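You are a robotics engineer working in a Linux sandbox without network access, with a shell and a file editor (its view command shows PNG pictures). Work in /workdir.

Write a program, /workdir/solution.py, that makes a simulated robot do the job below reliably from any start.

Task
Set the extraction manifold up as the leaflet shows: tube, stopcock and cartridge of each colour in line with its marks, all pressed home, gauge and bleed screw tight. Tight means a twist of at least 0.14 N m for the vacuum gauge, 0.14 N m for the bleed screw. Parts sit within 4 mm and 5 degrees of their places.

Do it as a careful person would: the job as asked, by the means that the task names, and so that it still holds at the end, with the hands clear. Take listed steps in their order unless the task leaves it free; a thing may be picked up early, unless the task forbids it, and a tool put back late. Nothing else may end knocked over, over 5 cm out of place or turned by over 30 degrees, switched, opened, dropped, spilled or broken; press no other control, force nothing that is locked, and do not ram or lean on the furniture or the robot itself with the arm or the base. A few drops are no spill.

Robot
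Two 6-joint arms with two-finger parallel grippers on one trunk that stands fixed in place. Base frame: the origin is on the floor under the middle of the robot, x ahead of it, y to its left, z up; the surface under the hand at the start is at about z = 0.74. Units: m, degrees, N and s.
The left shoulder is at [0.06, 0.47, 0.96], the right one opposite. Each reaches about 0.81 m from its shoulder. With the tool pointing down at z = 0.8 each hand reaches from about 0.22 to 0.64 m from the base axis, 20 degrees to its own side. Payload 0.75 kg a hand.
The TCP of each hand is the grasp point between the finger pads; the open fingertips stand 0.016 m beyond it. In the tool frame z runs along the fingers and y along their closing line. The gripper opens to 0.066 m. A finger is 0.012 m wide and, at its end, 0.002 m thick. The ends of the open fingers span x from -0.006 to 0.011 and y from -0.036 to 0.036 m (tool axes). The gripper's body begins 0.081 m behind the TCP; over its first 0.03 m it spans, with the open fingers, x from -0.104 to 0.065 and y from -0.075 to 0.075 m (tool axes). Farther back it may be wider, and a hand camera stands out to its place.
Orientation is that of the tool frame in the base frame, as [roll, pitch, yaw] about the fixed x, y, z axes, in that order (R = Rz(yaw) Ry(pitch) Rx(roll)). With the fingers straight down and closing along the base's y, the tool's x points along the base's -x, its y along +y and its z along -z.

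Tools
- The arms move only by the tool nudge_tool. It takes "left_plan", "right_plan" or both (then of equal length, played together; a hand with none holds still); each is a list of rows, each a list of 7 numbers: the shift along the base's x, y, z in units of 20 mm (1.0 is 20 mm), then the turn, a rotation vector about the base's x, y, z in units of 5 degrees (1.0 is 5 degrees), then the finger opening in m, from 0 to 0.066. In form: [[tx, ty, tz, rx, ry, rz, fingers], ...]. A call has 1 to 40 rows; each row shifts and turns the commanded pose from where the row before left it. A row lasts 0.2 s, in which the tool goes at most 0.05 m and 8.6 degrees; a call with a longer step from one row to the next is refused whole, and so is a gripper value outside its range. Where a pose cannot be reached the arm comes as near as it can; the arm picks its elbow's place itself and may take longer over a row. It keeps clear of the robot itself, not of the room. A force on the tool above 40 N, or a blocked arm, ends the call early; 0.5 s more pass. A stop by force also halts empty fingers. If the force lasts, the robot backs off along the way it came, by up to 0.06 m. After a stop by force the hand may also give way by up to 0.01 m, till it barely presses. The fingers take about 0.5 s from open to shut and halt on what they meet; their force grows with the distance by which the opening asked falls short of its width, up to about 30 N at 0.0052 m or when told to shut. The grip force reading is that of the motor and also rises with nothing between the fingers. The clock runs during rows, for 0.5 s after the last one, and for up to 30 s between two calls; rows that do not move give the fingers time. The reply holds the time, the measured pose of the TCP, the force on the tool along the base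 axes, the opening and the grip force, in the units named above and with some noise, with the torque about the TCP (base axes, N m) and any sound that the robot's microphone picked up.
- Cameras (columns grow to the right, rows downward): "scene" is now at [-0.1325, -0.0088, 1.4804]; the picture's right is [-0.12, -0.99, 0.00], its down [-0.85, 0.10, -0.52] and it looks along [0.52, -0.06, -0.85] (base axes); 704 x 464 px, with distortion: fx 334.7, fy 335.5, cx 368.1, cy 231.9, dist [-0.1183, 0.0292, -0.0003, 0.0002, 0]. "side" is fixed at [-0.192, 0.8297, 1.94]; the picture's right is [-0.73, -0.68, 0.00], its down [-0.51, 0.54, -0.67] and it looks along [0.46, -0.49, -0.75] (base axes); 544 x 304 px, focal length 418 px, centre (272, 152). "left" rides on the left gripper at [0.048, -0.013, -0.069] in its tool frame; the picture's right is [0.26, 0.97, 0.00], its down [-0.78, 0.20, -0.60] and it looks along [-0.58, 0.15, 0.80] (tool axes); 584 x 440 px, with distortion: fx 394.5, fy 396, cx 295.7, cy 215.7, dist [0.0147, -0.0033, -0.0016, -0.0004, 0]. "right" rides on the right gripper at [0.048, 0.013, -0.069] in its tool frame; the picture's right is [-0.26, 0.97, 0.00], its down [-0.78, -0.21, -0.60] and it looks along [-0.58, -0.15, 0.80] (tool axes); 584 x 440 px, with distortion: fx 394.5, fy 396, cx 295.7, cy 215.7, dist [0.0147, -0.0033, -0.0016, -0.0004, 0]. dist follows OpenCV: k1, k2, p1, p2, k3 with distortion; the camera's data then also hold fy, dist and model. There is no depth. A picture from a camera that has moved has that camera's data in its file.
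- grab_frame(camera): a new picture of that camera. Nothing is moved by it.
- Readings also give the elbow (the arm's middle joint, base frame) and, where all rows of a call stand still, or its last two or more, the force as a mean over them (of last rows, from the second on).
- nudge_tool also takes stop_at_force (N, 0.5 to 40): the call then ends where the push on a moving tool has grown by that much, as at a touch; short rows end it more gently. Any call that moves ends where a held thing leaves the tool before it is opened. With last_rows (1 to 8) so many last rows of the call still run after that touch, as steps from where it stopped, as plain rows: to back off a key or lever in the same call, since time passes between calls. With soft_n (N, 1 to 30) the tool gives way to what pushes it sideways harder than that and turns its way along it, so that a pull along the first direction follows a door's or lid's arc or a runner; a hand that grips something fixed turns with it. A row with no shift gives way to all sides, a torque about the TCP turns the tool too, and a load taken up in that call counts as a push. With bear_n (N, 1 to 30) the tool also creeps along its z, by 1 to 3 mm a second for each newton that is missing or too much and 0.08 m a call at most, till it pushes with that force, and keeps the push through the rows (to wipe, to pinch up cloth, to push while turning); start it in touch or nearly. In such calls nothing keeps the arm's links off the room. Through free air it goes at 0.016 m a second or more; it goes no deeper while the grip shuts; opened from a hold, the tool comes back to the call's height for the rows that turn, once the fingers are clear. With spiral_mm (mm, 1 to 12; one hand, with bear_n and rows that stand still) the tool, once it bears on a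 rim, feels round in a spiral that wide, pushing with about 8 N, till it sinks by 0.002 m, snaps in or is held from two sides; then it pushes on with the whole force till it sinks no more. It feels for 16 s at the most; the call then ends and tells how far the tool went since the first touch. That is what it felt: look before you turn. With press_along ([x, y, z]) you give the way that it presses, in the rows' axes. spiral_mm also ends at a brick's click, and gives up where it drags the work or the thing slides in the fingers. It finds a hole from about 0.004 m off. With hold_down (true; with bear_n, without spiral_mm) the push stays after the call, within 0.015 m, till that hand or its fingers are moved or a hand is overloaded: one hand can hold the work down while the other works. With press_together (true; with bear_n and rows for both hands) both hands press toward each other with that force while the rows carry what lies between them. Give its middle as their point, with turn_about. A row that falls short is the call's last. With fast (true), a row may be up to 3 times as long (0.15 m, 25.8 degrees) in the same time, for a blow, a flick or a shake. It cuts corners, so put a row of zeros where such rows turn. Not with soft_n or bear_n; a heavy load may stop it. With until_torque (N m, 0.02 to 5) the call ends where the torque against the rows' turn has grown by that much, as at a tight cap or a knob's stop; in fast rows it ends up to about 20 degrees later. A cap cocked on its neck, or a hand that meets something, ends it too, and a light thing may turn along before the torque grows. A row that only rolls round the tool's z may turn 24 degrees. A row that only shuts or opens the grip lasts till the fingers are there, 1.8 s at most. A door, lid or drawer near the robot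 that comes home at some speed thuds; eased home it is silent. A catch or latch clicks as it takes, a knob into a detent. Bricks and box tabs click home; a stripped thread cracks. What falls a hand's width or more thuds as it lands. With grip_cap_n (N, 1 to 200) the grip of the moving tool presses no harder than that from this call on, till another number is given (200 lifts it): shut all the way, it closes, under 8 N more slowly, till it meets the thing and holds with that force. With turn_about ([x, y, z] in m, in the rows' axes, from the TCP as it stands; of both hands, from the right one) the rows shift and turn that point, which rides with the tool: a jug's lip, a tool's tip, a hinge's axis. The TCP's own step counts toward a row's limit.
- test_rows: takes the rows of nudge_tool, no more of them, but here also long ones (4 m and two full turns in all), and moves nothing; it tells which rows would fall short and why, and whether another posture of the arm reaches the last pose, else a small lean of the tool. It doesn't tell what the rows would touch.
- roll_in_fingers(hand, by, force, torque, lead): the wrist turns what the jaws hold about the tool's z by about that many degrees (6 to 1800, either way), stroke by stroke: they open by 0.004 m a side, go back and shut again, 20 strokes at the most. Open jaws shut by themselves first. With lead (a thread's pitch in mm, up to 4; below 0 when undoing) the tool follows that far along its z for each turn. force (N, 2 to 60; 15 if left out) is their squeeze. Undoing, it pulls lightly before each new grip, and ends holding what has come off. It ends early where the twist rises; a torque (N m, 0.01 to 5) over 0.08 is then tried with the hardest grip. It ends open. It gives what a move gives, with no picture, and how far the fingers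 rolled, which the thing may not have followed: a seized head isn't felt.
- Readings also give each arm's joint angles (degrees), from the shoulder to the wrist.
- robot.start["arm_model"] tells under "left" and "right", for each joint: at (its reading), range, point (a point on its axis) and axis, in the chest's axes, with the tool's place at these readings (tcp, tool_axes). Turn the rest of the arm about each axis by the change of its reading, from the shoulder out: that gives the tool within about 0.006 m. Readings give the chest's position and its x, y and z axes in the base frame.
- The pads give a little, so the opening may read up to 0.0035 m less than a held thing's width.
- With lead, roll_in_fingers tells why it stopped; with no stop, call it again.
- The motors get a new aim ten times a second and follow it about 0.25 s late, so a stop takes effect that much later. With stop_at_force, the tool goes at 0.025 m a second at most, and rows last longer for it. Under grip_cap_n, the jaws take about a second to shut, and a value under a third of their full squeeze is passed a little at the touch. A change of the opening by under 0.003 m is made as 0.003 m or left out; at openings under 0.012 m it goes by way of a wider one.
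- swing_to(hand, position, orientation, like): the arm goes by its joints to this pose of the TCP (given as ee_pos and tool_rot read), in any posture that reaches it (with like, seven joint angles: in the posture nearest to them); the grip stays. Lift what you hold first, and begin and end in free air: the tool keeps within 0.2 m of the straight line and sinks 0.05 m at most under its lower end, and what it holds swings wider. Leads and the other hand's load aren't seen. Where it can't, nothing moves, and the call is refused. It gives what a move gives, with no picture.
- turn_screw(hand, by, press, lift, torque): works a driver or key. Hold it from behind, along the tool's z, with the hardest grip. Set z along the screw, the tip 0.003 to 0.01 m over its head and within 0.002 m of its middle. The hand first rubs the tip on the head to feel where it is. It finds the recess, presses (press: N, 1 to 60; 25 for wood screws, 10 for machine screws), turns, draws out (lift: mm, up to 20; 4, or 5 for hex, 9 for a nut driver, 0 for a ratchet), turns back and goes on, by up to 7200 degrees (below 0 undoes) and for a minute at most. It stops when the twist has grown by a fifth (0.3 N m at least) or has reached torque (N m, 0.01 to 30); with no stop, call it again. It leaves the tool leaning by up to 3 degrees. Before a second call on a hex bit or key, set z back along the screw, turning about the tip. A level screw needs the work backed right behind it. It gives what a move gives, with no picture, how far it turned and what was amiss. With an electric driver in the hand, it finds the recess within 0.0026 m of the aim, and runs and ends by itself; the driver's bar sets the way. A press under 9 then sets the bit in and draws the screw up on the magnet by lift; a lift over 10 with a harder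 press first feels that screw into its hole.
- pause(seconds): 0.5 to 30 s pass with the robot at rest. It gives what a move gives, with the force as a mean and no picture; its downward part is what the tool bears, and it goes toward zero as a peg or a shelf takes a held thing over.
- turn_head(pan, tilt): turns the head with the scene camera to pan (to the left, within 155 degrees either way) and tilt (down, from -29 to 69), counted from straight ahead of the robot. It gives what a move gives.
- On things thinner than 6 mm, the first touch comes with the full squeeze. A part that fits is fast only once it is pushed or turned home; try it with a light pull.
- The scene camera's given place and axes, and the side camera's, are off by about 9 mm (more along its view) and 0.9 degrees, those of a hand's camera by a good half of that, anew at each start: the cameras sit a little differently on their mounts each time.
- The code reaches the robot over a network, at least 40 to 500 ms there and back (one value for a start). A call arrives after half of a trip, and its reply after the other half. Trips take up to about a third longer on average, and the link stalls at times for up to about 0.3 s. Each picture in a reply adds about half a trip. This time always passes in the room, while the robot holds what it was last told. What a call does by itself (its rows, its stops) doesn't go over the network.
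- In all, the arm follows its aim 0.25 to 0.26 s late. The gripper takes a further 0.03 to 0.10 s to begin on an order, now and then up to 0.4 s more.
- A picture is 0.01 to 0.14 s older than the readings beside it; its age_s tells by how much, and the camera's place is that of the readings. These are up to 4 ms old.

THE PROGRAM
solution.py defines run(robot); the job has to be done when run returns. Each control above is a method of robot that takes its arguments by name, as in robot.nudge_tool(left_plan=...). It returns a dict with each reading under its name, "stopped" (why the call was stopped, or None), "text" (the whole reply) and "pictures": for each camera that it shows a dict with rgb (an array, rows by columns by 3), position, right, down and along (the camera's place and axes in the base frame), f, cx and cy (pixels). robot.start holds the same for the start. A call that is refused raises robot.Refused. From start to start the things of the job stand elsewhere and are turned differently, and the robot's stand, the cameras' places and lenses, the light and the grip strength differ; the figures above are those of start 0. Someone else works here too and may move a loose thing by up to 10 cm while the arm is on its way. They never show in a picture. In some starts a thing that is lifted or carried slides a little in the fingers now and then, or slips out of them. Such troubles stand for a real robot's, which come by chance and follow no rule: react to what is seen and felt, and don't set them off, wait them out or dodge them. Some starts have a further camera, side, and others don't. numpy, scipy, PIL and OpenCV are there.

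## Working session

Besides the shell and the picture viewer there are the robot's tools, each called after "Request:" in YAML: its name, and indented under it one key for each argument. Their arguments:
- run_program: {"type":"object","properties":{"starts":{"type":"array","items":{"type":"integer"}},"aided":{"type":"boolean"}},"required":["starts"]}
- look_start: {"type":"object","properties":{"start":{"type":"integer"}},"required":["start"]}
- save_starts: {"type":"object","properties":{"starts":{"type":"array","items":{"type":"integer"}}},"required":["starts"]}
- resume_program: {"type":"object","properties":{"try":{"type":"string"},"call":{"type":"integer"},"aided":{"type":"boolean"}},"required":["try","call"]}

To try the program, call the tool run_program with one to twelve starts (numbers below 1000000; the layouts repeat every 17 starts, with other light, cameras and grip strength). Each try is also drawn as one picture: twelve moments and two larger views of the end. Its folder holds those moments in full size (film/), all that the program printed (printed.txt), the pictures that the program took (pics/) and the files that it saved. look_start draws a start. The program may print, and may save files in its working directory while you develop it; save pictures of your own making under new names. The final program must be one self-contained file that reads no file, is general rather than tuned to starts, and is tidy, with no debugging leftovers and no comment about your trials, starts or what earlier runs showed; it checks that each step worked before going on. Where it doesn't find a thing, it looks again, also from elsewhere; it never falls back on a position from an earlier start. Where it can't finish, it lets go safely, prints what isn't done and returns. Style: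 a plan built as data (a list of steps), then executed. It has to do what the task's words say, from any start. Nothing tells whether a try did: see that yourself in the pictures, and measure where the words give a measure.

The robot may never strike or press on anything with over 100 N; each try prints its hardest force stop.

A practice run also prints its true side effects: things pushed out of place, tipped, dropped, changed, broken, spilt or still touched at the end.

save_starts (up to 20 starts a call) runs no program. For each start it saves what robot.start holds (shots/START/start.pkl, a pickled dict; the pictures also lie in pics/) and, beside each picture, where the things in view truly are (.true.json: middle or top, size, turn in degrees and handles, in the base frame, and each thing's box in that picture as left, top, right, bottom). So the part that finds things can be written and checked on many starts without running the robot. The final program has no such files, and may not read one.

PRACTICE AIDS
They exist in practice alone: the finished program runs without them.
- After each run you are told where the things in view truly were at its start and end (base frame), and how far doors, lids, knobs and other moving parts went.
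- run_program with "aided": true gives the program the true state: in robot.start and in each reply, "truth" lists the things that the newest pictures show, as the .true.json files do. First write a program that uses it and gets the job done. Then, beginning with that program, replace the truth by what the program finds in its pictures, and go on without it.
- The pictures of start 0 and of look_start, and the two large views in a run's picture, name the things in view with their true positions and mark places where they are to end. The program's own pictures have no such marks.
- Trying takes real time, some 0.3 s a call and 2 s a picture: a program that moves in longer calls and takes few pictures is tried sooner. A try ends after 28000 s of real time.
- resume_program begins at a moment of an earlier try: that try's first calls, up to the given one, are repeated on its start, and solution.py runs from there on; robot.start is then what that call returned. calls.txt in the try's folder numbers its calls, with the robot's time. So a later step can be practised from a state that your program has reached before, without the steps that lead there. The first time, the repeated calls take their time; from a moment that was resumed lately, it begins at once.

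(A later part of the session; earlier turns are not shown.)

```bash
cd /workdir/dev && cat p11_crew.py p13_run.py drun.py dbg.py
```

```text
# ----------------------------------------------------------------------------------------------
# The job
# ----------------------------------------------------------------------------------------------

PHASES = (("carrier",), ("tube",), ("lid", "gauge", "bleed screw", "stopcock", "cartridge"))
# How the carrier and the lid are threaded into the tank, one corner first and then along its walls: how far
# that corner keeps from the end and from the side and how high it is over the rim (mm), then roll and pitch.
THREADING = ((8, 5, 12, 12, 3.5), (8, 5, -8, 12, 3.5), (-6, 5, -8, 12, 3.5), (-5, 5, -8, 12, 0),
             (-4, -2, -8, 12, 0), (-3, -1, -10, 0, 0), (0, 0, -18, 0, 0))
CARRIER_DROP = 20 * MM
CRAMPED = 2.5
TRIES = 12


def threading(ends, sides):
    """The poses of the carrier or lid on its way in, about the pose in which it meets the rim."""
    corner = np.array([132.5 * ends, 31.5 * sides, 0]) * MM
    return [pose(corner + np.array([-ends * x, -sides * y, z]) * MM,
                 turn(np.radians([-sides * roll, ends * pitch, 0]))) @ pose(-corner) for x, y, z, roll, pitch in THREADING]


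class Crew:
    """Both hands, of which one works while the other is parked."""

    def __init__(self, robot):
        self.robot, self.bench = robot, Bench(robot)
        self.hands = [Fitter(robot, side, self.bench) for side in ("left", "right")]
        self.aside, self.mapped = [], False
        # Each new look round starts from another side.
        self.gazes, self.swings = [(0, 45), (8, 49), (-8, 42)], [-15, 75, -35, 35, -75, 15]

    def other(self, hand):
        return self.hands[1 - self.hands.index(hand)]

    @property
    def holder(self):
        return next((hand for hand in self.hands if hand.load), None)

    def engage(self, hand):
        self.other(hand).park()
        return hand

    def nearest(self, thing):
        return min(self.hands, key=lambda hand: hand.distance(thing.frame))

    def park(self):
        for hand in self.hands:
            hand.park()

    def find_things(self):
        bench = self.bench
        self.park()
        (pan, tilt), self.gazes = self.gazes[0], self.gazes[1:] + self.gazes[:1]
        self.robot.turn_head(pan=pan, tilt=tilt)
        bench.survey()
        survey = Survey(bench, self.hands)
        sides = {thing: self.nearest(thing) for thing in (bench.lid, bench.carrier, *bench.racks)}
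        for hand in map(self.engage, self.hands):
            for thing in [thing for thing, nearest in sides.items() if nearest is hand]:
                if thing.is_rack:
                    survey.read(hand, thing)
                else:
                    survey.record(hand, thing, hand.seek(thing, ROUGH_LOOK))
            racks = [rack for rack in bench.racks if self.nearest(rack) is hand and rack not in sides]
            survey.circle(hand, min(racks or [bench.carrier, bench.lid], key=lambda thing: hand.distance(thing.frame)))
            with suppress(Lost):
                survey.record(hand, bench.tank, hand.seek(bench.tank))
        self.mapped = True
        for t in bench.things: log(t.name, fmt(t.frame))  #D

    def bring_tank(self, kind):
        """Moves the tank to where the hands reach it for a kind of errand, and for as many as can be after it.
        The carrier or the lid is set aside if it is badly in the way."""
        bench, tank, first = self.bench, self.bench.tank, [kind in phase for phase in PHASES].index(True)
        for _ in range(8):
            errands, stations = errands_for(bench), Stations(bench, self.hands)
            phases = [[errand for kind in phase for errand in errands[kind]] for phase in PHASES[first:]]
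            move = stations.next_move(phases)
            loose = [t for t in (bench.carrier, bench.lid) if t not in tank.stack + self.aside]
            if loose and move.cost > CRAMPED:
                cost, _, thing = min((stations.next_move(phases, t).cost, abs(t.frame[1, 3]), t) for t in loose)
                if cost <= move.cost - 1:
                    self.set_aside(thing)
                    continue
            if not np.isfinite(move.cost):
                raise Trouble("there is no way to bring the tank within reach")
            if move.turned:
                tank.frame = tank.frame @ planar(0, 0, 180)
            if not move.hand:
                return
            log('MOVE', move.hand.side, tuple(move.wall), fmt(move.frames[0]), fmt(move.frames[-1]))  #D
            self.engage(move.hand).shift_tank(tank, move.wall, move.frames)
        raise Trouble("the tank does not get to where the hands reach it")

    def set_aside(self, thing):
        log('ASIDE', thing.name)  #D
        choice = self.choose([Errand(thing.name, thing, None, thing, np.eye(4))])
        self.engage(choice.hand).fetch(choice)
        self.aside.append(thing)
        choice.hand.put_back()
        self.retrieve()

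    def choose(self, errands):
        """The next of the errands, which is the one for the farthest seat, and the best way to do it."""
        shoulder = self.nearest(errands[0].source).linkage.shoulder
        errand = max(errands, key=lambda e: np.linalg.norm((e.target.frame @ e.seat)[:3, 3] - shoulder))
        return min((hand.choose(errand) for hand in self.hands), key=lambda choice: choice.cost)

    def fit(self, kind):
        """Fetches and fits all things of a kind."""
        while True:
            checkpoint(self)  #D
            self.retrieve()
            holder = self.holder
            if not holder:
                errands = errands_for(self.bench)[kind]
                if not errands:
                    return
                choice = self.choose(errands)
                if not np.isfinite(choice.cost):
                    self.bring_tank(kind)
                    choice = self.choose(errands)
                log('=====', choice.errand.name, choice.hand.side, 'cost %.2f' % choice.cost, 'tilt %.0f' % (180 - lean_of(choice.grip)), 'head %.0f' % heading_of(choice.grip), 'turns %.0f %.0f' % (yaw_of(choice.start), yaw_of(choice.seat)))  #D
                if not np.isfinite(choice.cost):
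                    raise Trouble(f"no hand reaches both the {choice.errand.name} and its seat")
                holder = self.engage(choice.hand)
                holder.fetch(choice)
            self.deliver(holder)

    def deliver(self, holder):
        errand = self.engage(holder).choice.errand
        if not errand.target:
            return holder.set_down(errand.seat)
        cost, seat = holder.best_seat(errand, holder.choice.grip)
        if not np.isfinite(cost):
            holder.put_back()
        elif errand.part:
            holder.insert(errand.target, seat)
        else:
            self.put_in_tank(holder, self.other(holder))

    def put_in_tank(self, holder, watcher):
        """One hand threads the carrier or the lid into the tank, which it hides from that hand's camera.
        The other hand watches."""
        errand = holder.choice.errand
        thing, tank = errand.source, errand.target

        def at(change):
            return tank.frame @ lift(errand.entry) @ errand.seat @ change @ inverse(holder.load.grip)

        def watch(earlier):
            holder.regard_load(holder.picture())
            seen = None if watcher.parked else watcher.watch(holder, tank, earlier)
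            while seen is None:
                view = next(views, None)
                if view is None:
                    raise Lost(tank)
                watcher.travel(view, within=10 * MM)
                seen = watcher.watch(holder, tank, None)
            return seen

        way = min((threading(*corner) for corner in product((1, -1), repeat=2)), key=lambda way: holder.stretch(at(way[0])))
        views = watcher.viewpoints(tank, 0.09, (0.36, 0.4, 0.45), np.vstack([holder.limb(at(step)) for step in way]))
        watcher.opening = WIDEST
        holder.travel(holder.within_reach(at(lift(0.04))))
        seen = watch(None)
        holder.go(at(lift(0.015) @ way[0]), step=15 * MM, within=4 * MM)
        seen = watch(seen)
        holder.go(at(way[0]), step=8 * MM, within=2 * MM)
        holder.glide(*map(at, way[1:]), step=4 * MM, free=False)
        holder.regard_load(holder.picture())
        watcher.watch(holder, tank, seen)
        drop = CARRIER_DROP if thing is self.bench.carrier else 0
        holder.lower(at(lift(drop - errand.entry)))
        if holder.load_over(tank.frame @ errand.seat) > 1.5 * drop + 8 * MM or lean_of(holder.tool @ holder.load.grip) > 4:
            raise Trouble(f"the {thing.name} does not go into the tank")
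        if not drop:
            holder.push(holder.tool, 12)
            holder.ease()
        thing.frame = tank.frame @ errand.seat
        tank.carry(thing)
        holder.let_go(holder.width + 6 * MM)
        holder.look(thing, first=True)
        rel('tank', thing.name)  #D

    def screw_in(self, part):
        lid = self.bench.lid
        self.fit(part.kind)
        place = tool_pose(apply(lid.frame @ lid.seat(part), UP * 0.03), 0)
        self.engage(min(self.hands, key=lambda hand: hand.stretch(place))).tighten(lid, part)

    def search(self):
        """Looks for the stray round its last place and then farther off, until two views agree on how it lies."""
        bench, views = self.bench, []
        places = np.array(list(product(np.arange(0.28, 0.74, 0.15), np.arange(-0.6, 0.61, 0.15), [BENCH])))
        places = sorted(places[bench.well_inside(places)], key=lambda place: np.linalg.norm(place - bench.last_seen))
        bench.stray.frame, self.swings = None, self.swings[-2:] + self.swings[:-2]
        for index, (x, y, _) in enumerate([bench.last_seen] * 2 + places):
            place = np.array([x, y, BENCH + 0.04])
            hand = sorted(self.hands, key=lambda hand: hand.distance(pose(place)))[int(index == 1)]
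            if hand.distance(pose(place)) > 0.72:
                continue
            self.engage(hand).opening = WIDEST
            for view in islice(hand.overlooks(place, 0.27 if bench.stray.holds else 0.38, self.swings), 2 if index else 3):
                hand.travel(view, within=10 * MM)
                views.append(hand.surplus(place))
                for earlier in views[-2:-5:-1]:
                    frame = make_out(bench, [earlier, views[-1]])
                    if frame is not None:
                        log('FOUND', bench.stray.name, fmt(frame), 'lean %.0f' % lean_of(frame), 'centre', apply(frame, bench.stray.model.corners.mean(0))); truth(bench.stray.name)  #D
                        return frame
        raise Hopeless(f"the {bench.stray.name} is nowhere on the bench")

    def retrieve(self):
        """Finds the stray, if there is one, and brings a small part back to its rack."""
        bench = self.bench
        for _ in range(6):
            if bench.stray and not self.holder:
                bench.take_in(self.search())
            if not bench.stray:
                return
            checkpoint(self)  #D
            if not self.holder:
                choice = rescue(bench, self.hands)
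                log('RESCUE', choice.hand.side, 'cost %.2f' % choice.cost, 'to', choice.errand.target and choice.errand.target.name, fmt(choice.seat), 'grip', fmt(choice.grip), 'tool', fmt(bench.stray.frame @ choice.grip), 'leans %.0f %.0f' % (180 - lean_of(bench.stray.frame @ choice.grip), 180 - lean_of(choice.grip)))  #D
                self.engage(choice.hand).fetch(choice)
            errand = self.holder.choice.errand
            self.deliver(self.holder)
            if errand.target:
                bench.lose(errand.target, errand.part, (errand.target.frame @ errand.seat)[:3, 3])
        raise Hopeless(f"the {bench.stray.name} cannot be brought back to its rack")

    def find_again(self, thing):
        """Looks for a thing that is not in its place, first with the scene camera and then from close by."""
        self.park()
        self.bench.locate(thing)
        free = [hand for hand in self.hands if not hand.load or hand.choice.errand.part]
        try:
            self.engage(min(free, key=lambda hand: hand.distance(thing.frame))).inspect(thing)
        except Lost:
            if self.holder or thing.stack not in ([self.bench.carrier], [self.bench.lid]):
                raise
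            self.bench.lose(thing, None, thing.frame[:3, 3])

    def get_clear(self):
        for hand in self.hands:
            if not hand.parked and hand.tool[2, 3] < BENCH + 0.25:
                hand.rise()

    def recover(self, trouble):
        """Gets the hands clear after some trouble, and finds again what was lost."""
        self.get_clear()
        if self.mapped and isinstance(trouble, Lost) and trouble.thing is not self.bench.stray:
            self.find_again(trouble.thing.stack[-1])
        self.retrieve()

    def persist(self, step, *arguments):
        """Does a step; after any trouble it puts things in order and takes the step up again."""
        trouble = None
        for _ in range(TRIES):
            try:
                if trouble:
                    self.recover(trouble)
                return step(self, *arguments)
            except (Trouble, ValueError, self.robot.Refused) as met:
                trouble = met
                print(f"Trying again: {trouble}")
        raise Hopeless(trouble)

    def give_up(self):
        """Sets down whatever is held, and takes the hands away."""
        for action in (self.get_clear, *[lambda: self.holder and self.holder.put_back()] * 2, self.get_clear, self.park):
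            with suppress(Trouble, ValueError, self.robot.Refused):
                action()


PLAN = [
    ("find the things", Crew.find_things),
    ("bring the tank within reach for the carrier", Crew.bring_tank, "carrier"),
    ("set the carrier into the tank", Crew.fit, "carrier"),
    ("bring the tank within reach for the tubes", Crew.bring_tank, "tube"),
    ("put the tubes into the carrier", Crew.fit, "tube"),
    ("bring the tank within reach for the lid and its parts", Crew.bring_tank, "lid"),
    ("put the lid on", Crew.fit, "lid"),
    ("screw the gauge in", Crew.screw_in, GAUGE),
    ("screw the bleed screw in", Crew.screw_in, BLEED),
    ("press the stopcocks home", Crew.fit, "stopcock"),
    ("press the cartridges home", Crew.fit, "cartridge"),
    ("take the hands away", Crew.park),
]
def run(robot):
    crew = Crew(robot)
    for index, (words, step, *arguments) in enumerate(PLAN):
        try:
            crew.persist(step, *arguments)
        except Hopeless as reason:
            crew.give_up()
            print(f"Giving up: {reason}. Not done:", "; ".join(words for words, *_ in PLAN[index:-1]))
            return
        print(f"Done: {words}")
def restore(robot):
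    class U(_pk.Unpickler):
        def persistent_load(self, p): return robot if p == 'robot' else globals()[p]
    crew, s = U(open(RESUME, 'rb')).load(); _S.update(s, grabs=0); b = crew.bench
    for h in crew.hands: h.__dict__.setdefault('drags', [4.0])
    if hasattr(b, 'bare'): b.ground = cv2.erode(b.bare, np.ones((5, 5))); crew.aside = []
    b.__dict__.setdefault('stray', None); crew.swings = list(getattr(crew, 'swings', (-15, 75, -35, 35, -75, 15))); crew.__dict__.setdefault('mapped', True)
    for t in b.things: t._models = {}
    return crew
def run(robot):
    robot = Spy(robot); crew = restore(robot) if RESUME else Crew(robot); first = _S.get('step', 0); trouble = None
    h = crew.holder
    if h and h.width < 3 * MM:
        e, h.load, h.choice = h.choice.errand, None, None; crew.bench.lose(e.source, e.part, h.tool[:3, 3]); trouble = Trouble('old drop')
    for i, (words, step, *args) in list(enumerate(PLAN))[first:LAST]:
        _S['step'] = i; log('######', i, words); checkpoint(crew)
        for attempt in range(TRIES):
            try:
                if trouble: crew.recover(trouble)
                trouble = None; step(crew, *args); break
            except Trouble as t:
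                trouble = t; log('TROUBLE', type(t).__name__, t, '@', _tb()); checkpoint(crew)
            except Exception:
                log('CRASH', repr(_sys.exc_info()[1]), _tb()); print('crashed in', words); _dump(); return
        else: print('failed in', words, trouble); _dump(); return
    _dump(); log('DONE')
def _tb():
    import traceback; return '<'.join('%s:%d' % (f.name, f.lineno) for f in traceback.extract_tb(_sys.exc_info()[2])[:0:-1])
def _dump(): _P(open('fits.pkl', 'wb')).dump(_REC)
import pickle as _pk, time as _time, os as _os, sys as _sys
np.set_printoptions(precision=3, suppress=True, linewidth=200)
Cylinder.through = 0
_LOG = open('log.txt', 'w'); _REC = []; _S = {'n': 0, 'calls': 0, 'clock': 0.0, 'grabs': 0}
def log(*a): _LOG.write('[%d %.0fs] ' % (_S['calls'], _S['clock']) + ' '.join(str(v) for v in a) + '\n'); _LOG.flush()
def rec(tag, r): _REC.append((tag, r))
def save(): _pk.dump(_REC, open('log.pkl', 'wb'))
def fmt(f): return '(%.1f %.1f %.1f|%.1f %.1f %.1f)' % (*f[:3, 3] * 1e3, *np.degrees(turn_vector(f[:3, :3])))
def _who():
    f, o = _sys._getframe(2), []
    while f and len(o) < 4:
        if f.f_code.co_name[0] not in '<_' and f.f_code.co_name not in ('send', 'glide', 'reach', 'run'): o.append(f.f_code.co_name)
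        f = f.f_back
    return '<'.join(o)
_fit0 = Fit.__init__
def _fit(self, picture, model, others, guess, *a, **k):
    _fit0(self, picture, model, others, guess, *a, **k)
    if not hasattr(picture, 'n'): _S['n'] += 1; picture.n = _S['n']; picture.drawn = []
    m = self.matches; who = _who()
    if 'make_out' in who: return
    log('   fit p%d %s s%.2f w%.2f d%.2f n%d ch' % (picture.n, who, self.support, self.weakest, self.doubt * 1e3, m.count), (self.change[:3] * 1e3).round(1), np.degrees(self.change[3:]).round(1))
    if 'read_rack' not in who and 'make_out' not in who: _REC.append(dict(n=picture.n, k=_S['grabs'] - 1, call=_S['calls'], who=who, frame=picture.frame.copy(), bench=picture.bench, model=model, others=others, guess=guess, a=a, kw=k, result=self.frame, truth=_S.get('last', {}).get('truth')))
    if 'read_rack' in who and self.support < 0.75: return
    e, q = self._nearest(m.predict(self.frame), 1.0)
    picture.drawn.append((picture.project(apply(self.frame, m.points)), e, q))
    im = np.clip(picture.colours * picture.bench * (170 / picture.bench.mean()), 0, 255).astype('uint8')
    for px, e, q in picture.drawn:
        for p, ee, qq in zip(px, e, q):
            cv2.circle(im, tuple(int(v) for v in np.clip(p, -99, 999) * 16), 12, (0, 255, 0) if abs(ee) < 1.5 and qq > 0.12 else (255, 0, 0) if qq > 0.12 else (0, 200, 255), -1, cv2.LINE_AA, 4)
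    im = np.ascontiguousarray(im[::-1, ::-1, ::-1]); cv2.putText(im, 'p%d c%d %s' % (picture.n, _S['calls'], who), (4, 14), 0, 0.42, (0, 255, 255), 1, cv2.LINE_AA)
    cv2.imwrite('p%03d.jpg' % picture.n, im, [1, 88])
Fit.__init__ = _fit
class Spy:
    def __init__(self, robot): self._r = robot
    def __getattr__(self, name):
        f = getattr(self._r, name)
        if name in ('start', 'Refused'): return f
        def call(*a, **k):
            plan = next((x for x in k if x.endswith('_plan')), None); left = _S.get('drop')
            if plan and left is not None and plan[:-5] == _S['dropper'] and k[plan][0][6] == 0:
                rows = k[plan]; _S['drop'] -= len(rows)
                if _S['drop'] < 0:
                    _S['drop'] = None; wide = min(_S['held'] + 0.012, 0.066)
                    f(**{plan: rows[:left] + [[*w[:6], wide] for w in rows[left:left + 2]][:40 - left]}); _S['calls'] += 1
                    r = dict(f(**{plan: [[0.0] * 7]}), stopped='forced drop'); _S['calls'] += 1; _S['last'] = r; log('FORCED DROP')
                    return r
            r = f(*a, **k); _S['calls'] += 1; _S['clock'] = r.get('clock', _S['clock']); _S['last'] = r
            _S['grabs'] += name == 'grab_frame'
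            if name == 'grab_frame' and 'heard' in r['text']: log('GRAB HEARD', [l for l in r['text'].split('\n') if 'heard' in l])
            if name != 'grab_frame':
                h = 'left' if 'left_plan' in k or k.get('hand') == 'left' else 'right'; rows = k.get(h + '_plan', [])
                o = {x: v for x, v in k.items() if not x.endswith('plan')}
                extra = [l[:150] for l in dict.fromkeys(r['text'].split('\n')) if not l.startswith(('left_', 'right_', 'clock', 'chest', 'head', 'left joints', 'right joints', 'stops so far'))]
                log('   ', name[:5], h[0], len(rows), _who(), o or '', 'F', np.array(r[h + '_contact_force']), 'w%.1f' % (r[h + '_grip_width'] * 1e3), 'z%.1f' % (r[h + '_ee_pos'][2] * 1e3), *extra)
            return r
        return call
_glide0 = Arm.glide
def _glide(self, *t, **k):
    r = _glide0(self, *t, **k); e = self.tool[:3, 3] - t[-1][:3, 3]
    log('      miss', (e * 1e3).round(1), np.degrees(turn_vector(self.tool[:3, :3] @ t[-1][:3, :3].T)).round(1), *(('sag', np.degrees(self.sag).round(2), 'play', np.degrees(self.play).round(2)) if _S.get('kf') else ()))
    return r
Arm.glide = _glide
def truth(*names):
    for t in _S['last'].get('truth', []):
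        if any(n.replace(' tube', ' collection').replace('black ', '').replace('brass ', '').replace(' cartridge', ' ') in t['name'] and n.split()[-1] in t['name'] for n in names): log('   TRUE', t['name'], *[t.get(k) for k in ('centre', 'yaw', 'tilt', 'foot_top_z')])

def rel(a, b):
    b = b.replace(' tube', ' collection')
    T = [[t for t in _S['last'].get('truth', []) if n in t['name']] for n in (a, b)]
    if T[0] and T[1]:
        p, q = T[0][0], T[1][0]; f = planar(*p['centre'][:2], p['yaw'], BENCH)
        log('   TRUE', b, 'in', a, (apply(inverse(f), q['centre']) * 1e3).round(1), 'yaw', wrap(q['yaw'] - p['yaw']), 'tilts', p.get('tilt'), q.get('tilt'), 'foot', q['foot_top_z'], 'base', p['centre'], p['yaw'])
    else: log('   TRUE unseen', a, b)

DROPS = {}
_close0 = Fitter.close_on
def _close(self, name, width):
    _close0(self, name, width); _S['held'] = self.width; todo = DROPS.get(name)
    if todo and 'tighten' not in _who() + _sys._getframe(1).f_code.co_name: _S['drop'], _S['dropper'] = todo.pop(0), self.side
Fitter.close_on = _close
_let0 = Fitter.let_go
def _let(self, *a, **k): _S['drop'] = None; _let0(self, *a, **k)
Fitter.let_go = _let
_make0 = make_out
def make_out(bench, views):
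    frame = _make0(bench, views); st = bench.stray
    _REC.append(dict(n=-2, ks=[v.k for v in views], frames=[v.picture.frame for v in views], bench=views[0].picture.bench, scenes=[v.scene for v in views], name=st.name, part=next(iter(st.holds), None), result=frame, call=_S['calls'], truth=_S['last'].get('truth'), things=[(t.name, t.frame, dict(t.holds)) for t in bench.things], ground=bench.ground))
    return frame
_sur0 = Surplus.__init__
def _sur(self, *a, **k): _sur0(self, *a, **k); self.k = _S['grabs'] - 1
Surplus.__init__ = _sur
class _P(_pk.Pickler):
    def persistent_id(self, o):
        if isinstance(o, Spy): return 'robot'
        if isinstance(o, type) and globals().get(o.__name__) is o: return o.__name__
def checkpoint(crew):
    _P(open('ck%d.pkl' % _S['calls'], 'wb')).dump((crew, dict(_S, last={})))
    log('CK', _S['calls'], 'step', _S['step'])
```

```bash
cd /workdir/dev && cat p1_base.py p2_solids.py p4_things.py
```

```text
"""Sets up a vacuum extraction manifold with a two-armed robot.

The arms are soft and their readings are only roughly true, so every grasp and every insertion
is steered by the hand's own camera: solid models of the parts are fitted to the edges in its
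pictures. The scene camera supplies a map of the bench, which is used to plan the grasps and to
slide the tank to where the working arm reaches it.
"""
from collections import namedtuple
from contextlib import contextmanager, suppress
from functools import lru_cache
from itertools import islice, product

import cv2
import numpy as np
from scipy.optimize import least_squares, linear_sum_assignment
from scipy.sparse import csr_matrix
from scipy.sparse.csgraph import dijkstra
from scipy.spatial import ConvexHull
from scipy.spatial.distance import cdist
from scipy.spatial.transform import Rotation

MM = 0.001
BENCH = 0.74
UP = np.array([0.0, 0.0, 1.0])
COLOURS = ("red", "yellow", "green", "blue", "purple")


class Trouble(Exception):
    """A step could not be done."""


class Hopeless(Exception):
    """A step cannot be done, however often it is tried."""


class Lost(Trouble):
    """A thing is not where the map has it."""

    def __init__(self, thing):
        super().__init__(f"the {thing.name} was not found")
        self.thing = thing


class Moved(Trouble):
    """A thing has turned up in another place, so that the way to it must be planned anew."""


# ----------------------------------------------------------------------------------------------
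# Poses: 4 x 4 matrices, metres and degrees
# ----------------------------------------------------------------------------------------------

def turn(vector):
    return cv2.Rodrigues(np.asarray(vector, float))[0]


def turn_vector(matrix):
    return Rotation.from_matrix(matrix).as_rotvec()


def pose(place=(0, 0, 0), rotation=None):
    result = np.eye(4)
    result[:3, 3] = place
    if rotation is not None:
        result[:3, :3] = rotation
    return result


def planar(x, y, yaw, z=0.0):
    return pose((x, y, z), turn(UP * np.radians(yaw)))


def lift(height):
    return pose(UP * height)


def inverse(frame):
    rotation = frame[:3, :3].T
    return pose(-rotation @ frame[:3, 3], rotation)


def apply(frame, points):
    return np.asarray(points, float) @ frame[:3, :3].T + frame[:3, 3]


def yaw_of(frame):
    return np.degrees(np.arctan2(frame[1, 0], frame[0, 0]))


def lean_of(frame):
    return np.degrees(np.arccos(np.clip(frame[2, 2], -1, 1)))


def wrap(angle):
    return (angle + 180) % 360 - 180


def unit(vectors):
    return vectors / (np.linalg.norm(vectors, axis=-1, keepdims=True) + 1e-12)


def tool_pose(place, heading, tilt=0.0):
    """The tool pointing down, then leant by tilt so that it points toward the heading."""
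    leant = turn((0, -np.radians(tilt), 0)) @ np.diag([-1.0, 1.0, -1.0])
    return pose(place, turn(UP * np.radians(heading)) @ leant)


# ----------------------------------------------------------------------------------------------
# Solid models
# ----------------------------------------------------------------------------------------------

# How each material looks, as a multiple of the bench's red, green and blue, and how opaque it is.
LOOKS = {
    "white": (1.20, 1.27, 1.42, 1.0),
    "grey": (0.60, 0.63, 0.70, 1.0),
    "dark": (0.41, 0.45, 0.54, 1.0),
    "black": (0.22, 0.23, 0.27, 1.0),
    "finger": (0.16, 0.17, 0.19, 1.0),
    "brass": (0.80, 0.62, 0.17, 1.0),
    "clear": (0.62, 0.68, 0.78, 0.65),
    "glass": (0.62, 0.82, 0.85, 0.14),
    "glass edges": (1.0, 1.0, 1.0, 0.0),
    "red": (1.10, 0.38, 0.40, 1.0),
    "yellow": (1.30, 1.18, 0.40, 1.0),
    "green": (0.42, 0.88, 0.60, 1.0),
    "blue": (0.42, 0.65, 1.38, 1.0),
    "purple": (0.72, 0.52, 1.18, 1.0),
}
SIDE_LIGHT = np.array([0.56, 0.53, 0.48])
EDGE_SPACING = 1.25 * MM


class Hull:
    """A convex solid with flat faces. trust tells how far a fit may rely on its edges."""

    through = 0

    def __init__(self, corners, look, trust=1.0):
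        self.corners, self.look, self.trust = np.array(corners, float) * MM, look, trust
        hull = ConvexHull(self.corners)
        self.planes = hull.equations[np.unique(hull.equations.round(5), axis=0, return_index=True)[1]]
        self.lines = sorted(
            tuple(sorted(set(hull.simplices[face]) & set(hull.simplices[other])))
            for face, others in enumerate(hull.neighbors) for other in others
            if face < other and hull.equations[face, :3] @ hull.equations[other, :3] < 0.95)

    def edges(self):
        points, tangents = [], []
        for first, second in self.lines:
            start, span = self.corners[first], self.corners[second] - self.corners[first]
            count = int(np.linalg.norm(span) / EDGE_SPACING - 0.33)
            points.append(start + np.outer((np.arange(count) + 1) / (count + 1), span))
            tangents.append(np.tile(unit(span), (count, 1)))
        return np.vstack(points), np.vstack(tangents)


class Cylinder:
    """An upright cylinder; one of no height is a printed disc or the mouth of a hole. A countersunk mouth
    shows through the last few mm of what lies over it."""

    def __init__(self, x, y, diameter, bottom, top, look, trust=1.0, through=0):
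        self.flat, self.through = top == bottom, through * MM
        top += 0.05 * self.flat
        self.shape = np.array([x, y, diameter / 2, bottom, top]) * MM
        self.look, self.trust = look, trust
        x, y, radius = x * MM, y * MM, diameter / 2 * MM
        self.corners = np.array([(x + radius * np.cos(a), y + radius * np.sin(a), z * MM)
                                 for a in np.arange(8) * np.pi / 4 for z in (bottom, top)])

    def edges(self):
        x, y, radius, bottom, top = self.shape
        count = 24 if radius > 5.3 * MM else 12
        angles = np.arange(count) * 2 * np.pi / count
        outward = np.column_stack([np.cos(angles), np.sin(angles), 0 * angles])
        heights = (top,) if self.flat else (bottom, top)
        return (np.vstack([(x, y, z) + radius * outward for z in heights]),
                np.vstack([np.cross(UP, outward)] * len(heights)))

    def outline(self, eye):
        """Points on the two lines that bound the cylinder as seen from the eye."""
        x, y, radius, bottom, top = self.shape
        count = int((top - bottom) / (1.5 * MM) - 0.33)
        toward = np.arctan2(eye[1] - y, eye[0] - x)
        spread = np.arccos(min(1.0, radius / (np.hypot(eye[0] - x, eye[1] - y) + 1e-9)))
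        return np.array([(x + radius * np.cos(a), y + radius * np.sin(a), z)
                         for a in (toward - spread, toward + spread)
                         for z in np.linspace(bottom, top, max(count, 0) + 2)[1:-1]]).reshape(-1, 3)


def box(xs, ys, zs, look, trust=1.0):
    """A box between the given limits in mm; a single number stands for a width about zero."""
    xs, ys, zs = [(-v / 2, v / 2) if np.isscalar(v) else v for v in (xs, ys, zs)]
    return Hull([(x, y, z) for x in xs for y in ys for z in zs], look, trust)


class Model:
    """Solids that are fixed to one another."""

    def __init__(self, solids):
        self.solids = solids
        self.rounds = [s for s in solids if isinstance(s, Cylinder)]
        hulls = [s for s in solids if isinstance(s, Hull)]
        self.shapes = np.array([s.shape for s in self.rounds]).reshape(-1, 5)
        most = max([len(s.planes) for s in hulls], default=1)
        self.planes = np.array([np.resize(s.planes, (most, 4)) for s in hulls]).reshape(-1, most, 4)
        self.looks = np.array([LOOKS[s.look] for s in self.rounds + hulls])
        self.corners = np.vstack([s.corners for s in solids])
        self.fixed_edges = [(*s.edges(), s) for s in solids if s.trust]

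    def edges(self, eye):
        """Points, tangents, trust and glassiness of all edges that may show from the eye."""
        found = list(self.fixed_edges)
        for solid in self.rounds:
            if solid.trust:
                points = solid.outline(eye)
                found.append((points, np.tile(UP, (len(points), 1)), solid))
        counts = [len(f[0]) for f in found]
        return (np.vstack([f[0] + f[2].through * unit(eye - f[0]) for f in found]), np.vstack([f[1] for f in found]),
                np.repeat([f[2].trust for f in found], counts),
                np.repeat([f[2].look.startswith("glass") for f in found], counts))

    def gap(self, points):
        """How far each point is from the nearest solid, at least."""
        sideways = np.linalg.norm(points[:, None, :2] - self.shapes[:, :2], axis=2) - self.shapes[:, 2]
        rounds = np.maximum(sideways, np.maximum(self.shapes[:, 3] - points[:, 2:], points[:, 2:] - self.shapes[:, 4]))
        hulls = (self.planes[..., :3] @ points.T + self.planes[..., 3:]).max(1).T
        return np.hstack([rounds, hulls]).min(1)

    def hits(self, eye, rays):
        """Distance to each solid along each ray (infinite for a miss), and whether it is hit from above."""
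        with np.errstate(divide="ignore", invalid="ignore"):
            offset = eye[:2] - self.shapes[:, :2]
            flat = (rays[:, :2] ** 2).sum(1)[:, None] + 1e-12
            half = rays[:, :2] @ offset.T
            root = np.sqrt(half ** 2 - flat * ((offset ** 2).sum(1) - self.shapes[:, 2] ** 2))
            low, high = [(self.shapes[:, k] - eye[2]) / rays[:, 2:] for k in (3, 4)]
            side, cap = (-half - root) / flat, np.minimum(low, high)
            enter, leave = np.maximum(side, cap), np.minimum((-half + root) / flat, np.maximum(low, high))
            round_hits = np.where((enter < leave) & (enter > 0), enter, np.inf) - [s.through for s in self.rounds]
            round_tops = (cap > side) & (rays[:, 2:] < 0)
            slope = (rays @ self.planes[..., :3].reshape(-1, 3).T).reshape(len(rays), *self.planes.shape[:2])
            reach = -(self.planes[..., :3] @ eye + self.planes[..., 3]) / slope
            entries = np.where(slope < 0, reach, -np.inf)
            enter, leave = entries.max(2), np.where(slope > 0, reach, np.inf).min(2)
            hull_hits = np.where((enter < leave) & (enter > 0), enter, np.inf)
            hull_tops = self.planes[np.arange(len(self.planes)), entries.argmax(2), 2] > 0.8
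        return np.hstack([round_hits, hull_hits]), np.hstack([round_tops, hull_tops])


def lowest(model, frame):
    return apply(frame, model.corners)[:, 2].min()


def trace(scene, eye, rays, reach=None):
    """The colour that each ray meets in a scene of (model, pose) pairs, and how much light gets
    as far as reach."""
    distances, tops, looks = [], [], []
    for model, frame in scene:
        distance, top = model.hits(apply(inverse(frame), eye), rays @ frame[:3, :3])
        met = np.isfinite(distance).any(0)
        distances.append(distance[:, met])
        tops.append(top[:, met])
        looks.append(model.looks[met])
    distances, tops, looks = np.hstack(distances), np.hstack(tops), np.vstack(looks)
    order = np.argsort(distances, 1)[:, :9]
    distances, tops = np.take_along_axis(distances, order, 1), np.take_along_axis(tops, order, 1)
    opacity = looks[order, 3] * np.isfinite(distances)
    colours = looks[order, :3] * np.where((tops | (opacity < 1))[..., None], 1.0, SIDE_LIGHT)
    through = np.cumprod(np.column_stack([np.ones(len(rays)), 1 - opacity]), 1)
    colour = (colours * (opacity * through[:, :-1])[..., None]).sum(1) + through[:, -1:]
    if reach is None:
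        return colour
    return colour, np.prod(1 - opacity * (distances < reach[:, None] - 0.4 * MM), 1)


# ----------------------------------------------------------------------------------------------
# The things on the bench (sizes in mm; each has its origin under its middle)
# ----------------------------------------------------------------------------------------------

Part = namedtuple("Part", "kind colour")
GAUGE, BLEED = Part("gauge", "black"), Part("bleed screw", "brass")
PORT_PITCH, RACK_PITCH = 34, 37
THREAD_X, THREAD_START, THREAD_END = 116, 48.5, 42.3
SEATS = {"tube": 4, "gauge": THREAD_START, "bleed screw": THREAD_START, "stopcock": 42, "cartridge": 70}
BANDS = {"tube": 62, "cartridge": 59, "stopcock": 17}
TANK_FLOOR, TANK_RIM, LID_LEGS, LID_TOP, CARRIER_TOP = 6, 95, 28, 50, 52
STACKING = {"tank": 0.0, "carrier": TANK_FLOOR * MM, "lid": (TANK_RIM - LID_LEGS) * MM}


def seat_at(x, z, yaw=0):
    return planar(x * MM, 0, yaw, z * MM)


def seat_of(part, seat):
    """The inverse of seat_at; only a stopcock has a direction."""
    return seat[0, 3] / MM, seat[2, 3] / MM, yaw_of(seat) * (part.kind == "stopcock")


def seat_for(part):
    """Where a part belongs, on the carrier or on the lid."""
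    x = (COLOURS.index(part.colour) - 2) * PORT_PITCH if part.kind in BANDS else THREAD_X * (1 - 2 * (part == GAUGE))
    return seat_at(x, SEATS[part.kind])


def part_solids(part, x=0, z=0, yaw=0):
    """The solids of a small part whose lowest point is at x, z. What stands high on the lid is no guide
    to the lid's pose."""
    def ring(diameter, bottom, top, look, trust=1.0):
        return Cylinder(x, 0, diameter, z + bottom, z + top, look, trust * (z <= SEATS["stopcock"]))

    if part.kind == "tube":
        return [ring(15, 2, 8, "clear", 0), ring(16, 8, 50, "clear", 0.5), ring(16, 50, 73.5, part.colour),
                ring(16, 73.5, 75, "clear", 0.2)]
    if part.kind == "cartridge":
        return [ring(4, 0, 10, "clear", 0.3), ring(16, 12, 46, "clear", 0.5), ring(16, 46, 72, part.colour),
                ring(20, 72.5, 74, "clear", 0.2)]
    if part.kind == "stopcock":
        handle = [box(2.8, (-14.6, -10.7), (10.4, 25.5), part.colour), box(6, (-10.7, 0), (15, 21), part.colour, 0)]
        return [ring(4, 0, 8, "white", 0.3), ring(12, 8, 26, part.colour), ring(12, 26, 36, "white"),
                *[Hull(apply(seat_at(x, z, yaw), s.corners) / MM, s.look, s.trust) for s in handle]]
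    stem = [ring(8, 0, 8, "brass", 0), ring(13, 8, 17, "brass", 0)]
    if part.kind == "gauge":
        return stem + [ring(40, 17, 34, "black"), ring(37.5, 34, 35, "black"), ring(35.8, 35, 35, "white")]
    return stem + [ring(25.6, 17, 28.3, "brass"), ring(24.6, 28.3, 29, "brass")]


class Thing:
    """Something that stands on the bench, with the small parts that it holds."""

    def __init__(self, name, size, solids, probes, walls=None):
        self.name, self.size, self.solids, self.own_probes = name, size, solids, probes
        self.walls = walls
        self.holds = {}
        self.frame = None
        self.stack = [self]
        self._models = {}

    @property
    def is_rack(self):
        return self.name.endswith("rack")

    @property
    def bulk(self):
        """What a hand must keep clear of."""
        return self.walls or self.model

    def outline(self, margin=0.0):
        """The corners of its footprint, in its own axes."""
        half = np.array(self.size[:2]) * MM / 2 + margin
        return np.array([(x * half[0], y * half[1], 0) for x, y in ((1, 1), (-1, 1), (-1, -1), (1, -1))])

    @property
    def model(self):
        key = frozenset(self.holds.items())
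        if key not in self._models:
            parts = [solid for part, seat in self.holds.items() for solid in part_solids(part, *seat)]
            self._models[key] = Model(self.solids + parts)
        return self._models[key]

    @property
    def probes(self):
        """Points of the thing, with the kind of surface that shows there."""
        marks = {kind: (height, "vivid") for kind, height in BANDS.items()}
        marks.update({"gauge": (35, "white"), "bleed screw": (27, "yellow")})
        return self.own_probes + [(x, 0, z + marks[part.kind][0], marks[part.kind][1], 2)
                                  for part, (x, z, *_) in self.holds.items()]

    def move_to(self, frame):
        """Shifts and turns it on the map, with all that it stands on or that stands on it."""
        change = frame @ inverse(self.frame)
        for thing in self.stack:
            x, y, _ = apply(change, thing.frame[:3, 3])
            thing.frame = planar(x, y, yaw_of(change), thing.frame[2, 3]) @ pose(rotation=thing.frame[:3, :3])

    def carry(self, thing):
        thing.stack = self.stack
        self.stack.append(thing)

    @contextmanager
    def lacking(self, part):
        """Leaves one part out for a while."""
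        holds, self.holds = self.holds, {other: seat for other, seat in self.holds.items() if other != part}
        try:
            yield
        finally:
            self.holds = holds

    def seat(self, part):
        return seat_at(*self.holds[part])


def grid(xs, ys, zs, kind, weight=1.0):
    return [(x, y, z, kind, weight) for x in xs for y in ys for z in zs]


def make_tank():
    """Each glass surface tints what lies behind it, so the tank is made of thin sheets."""
    def sheet(level):
        return level - 0.05, level

    solids = [box(279.4, 77.4, (-2, TANK_RIM), "glass edges"), box(268.4, 66, (7, TANK_RIM), "glass edges"),
              box(268.4, 66, sheet(7), "glass", 0)]
    for side in (1, -1):
        for x, y, bottom in ((139.7, 38.7, -2), (134.2, 33, 7)):
            solids += [box(2 * x, sheet(side * y), (bottom, TANK_RIM), "glass", 0),
                       box(sheet(side * x), 2 * y, (bottom, TANK_RIM), "glass", 0)]
        solids += [box(279.4, (side * 33, side * 38.7), sheet(TANK_RIM), "glass", 0),
                   box((side * 134.2, side * 139.7), 66, sheet(TANK_RIM), "glass", 0)]
    probes = grid((-132, -90, -45, 0, 45, 90, 132), (-33, 33), (8, 48, 87), "tinted")
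    walls = [box(280, (side * 33, side * 39), (0, TANK_RIM), "glass", 0) for side in (1, -1)]
    walls += [box((side * 134, side * 140), 78, (0, TANK_RIM), "glass", 0) for side in (1, -1)]
    return Thing("tank", (280, 78, TANK_RIM), solids, probes, Model(walls))


def make_carrier():
    solids = [box(265, 62, (0, 4), "white"), box(244, 38, (47, CARRIER_TOP), "white"),
              box(170, 32, (4, 20), "grey", 0)]
    solids += [Cylinder(side * 108, 0, 14, 4, 84, "white") for side in (1, -1)]
    probes = grid((-112, -88, -51, -17, 17, 51, 88, 112), (-13, 0, 13), (CARRIER_TOP,), "white", 0.4)
    probes += grid((-125, 125), (-24, 24), (4,), "white", 0.5)
    for index, colour in enumerate(COLOURS):
        x = (index - 2) * PORT_PITCH
        solids += [Cylinder(x, 0, 17.5, CARRIER_TOP, CARRIER_TOP, "grey", 0.4),
                   box((x - 9, x + 9), (-19.1, -11.5), (47, CARRIER_TOP + 0.1), colour)]
        probes += [(x, -15, CARRIER_TOP, colour, 2), (x, 0, CARRIER_TOP, "dark", 0.6)]
    return Thing("carrier", (265, 62, 84), solids, probes)


def make_lid():
    solids = [box(280, 78, (30, 38), "white"), box(279, 77, (LID_LEGS, 30), "black", 0),
              box(265, 26, (38, LID_TOP), "white"), box((132, 152), 6, (41, 47), "brass", 0)]
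    solids += [Cylinder(x, y, 8, 1, LID_LEGS, "black", 0.5) for x in (-129, 129) for y in (-28, 28)]
    solids += [Cylinder(x, 0, 11, LID_TOP, LID_TOP, "grey", 0.5) for x in (-THREAD_X, THREAD_X)]
    probes = grid((-130, -95, 95, 130), (-30, 30), (38,), "white") + grid((-51, -17, 17, 51), (0, 30), (44,), "white")
    for index, colour in enumerate(COLOURS):
        x = (index - 2) * PORT_PITCH
        solids += [Cylinder(x, -26, 16.8, 38, 38, colour), Cylinder(x, 0, 4.3, LID_TOP - 1.3, LID_TOP - 1.3, "dark", 2, 3)]
        probes.append((x, -26, 38, colour, 3))
    return Thing("lid", (304, 78, LID_TOP), solids, probes)


def make_leaflet():
    """A board that leans back from the front edge of its footprint."""
    board = Hull([(x, y, z) for x in (-212, 212) for y, z in ((-80, 0), (80, 257), (80, 0))], "white", 0)
    probes = []
    for share in (0.04, 0.3, 0.6, 0.96):
        y, z = 160 * share - 80, round(257 * share)
        probes += grid((-200, -140, -70, 0, 70, 140, 200), (y,), (z,), "white")
        probes += grid((-226, 226), (y,), (z,), "white", -1)
    probes += grid((-200, -100, 0, 100, 200), (-92,), (0,), "white", -1)
    probes += grid((-200, -100, 0, 100, 200), (88,), (272,), "white", -1)
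    return Thing("leaflet", (424, 160, 257), [board], probes)


def make_stray(part):
    """A small part on its own; its one probe is the middle of its colour."""
    stray = Thing(f"{part.colour} {part.kind}", (40, 40, 75), [], [(0, 0, {**BANDS, "gauge": 26, "bleed screw": 20}[part.kind], part.colour, 1)])
    stray.holds = {part: (0, 0)}
    return stray


# For each kind of rack: its length, width and height, and how high above the bench its parts stand.
RACKS = {"tube": (190, 44, 30, 4), "cartridge": (190, 44, 34, 4), "stopcock": (190, 48, 16, 8),
         "screw": (130, 56, 18, 10)}


def make_rack(kind, colours=COLOURS):
    length, width, height, foot = RACKS[kind]
    xs, ys = np.linspace(-1, 1, 6) * (length / 2 - 6), (6 - width / 2, width / 2 - 6)
    probes = grid(xs, ys, (3, height), "dark", 0.5)
    probes += grid((-length / 2 - 12, length / 2 + 12), (0,), (height // 2,), "dark", -1)
    rack = Thing(kind + " rack", (length, width, height), [box(length, width, (0, height), "dark")], probes)
    if kind == "screw":
        rack.holds = {BLEED: (-33, foot), GAUGE: (33, foot)}
    else:
        rack.holds = {Part(kind, colour): ((index - 2) * RACK_PITCH, foot) for index, colour in enumerate(colours)}
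    return rack
```

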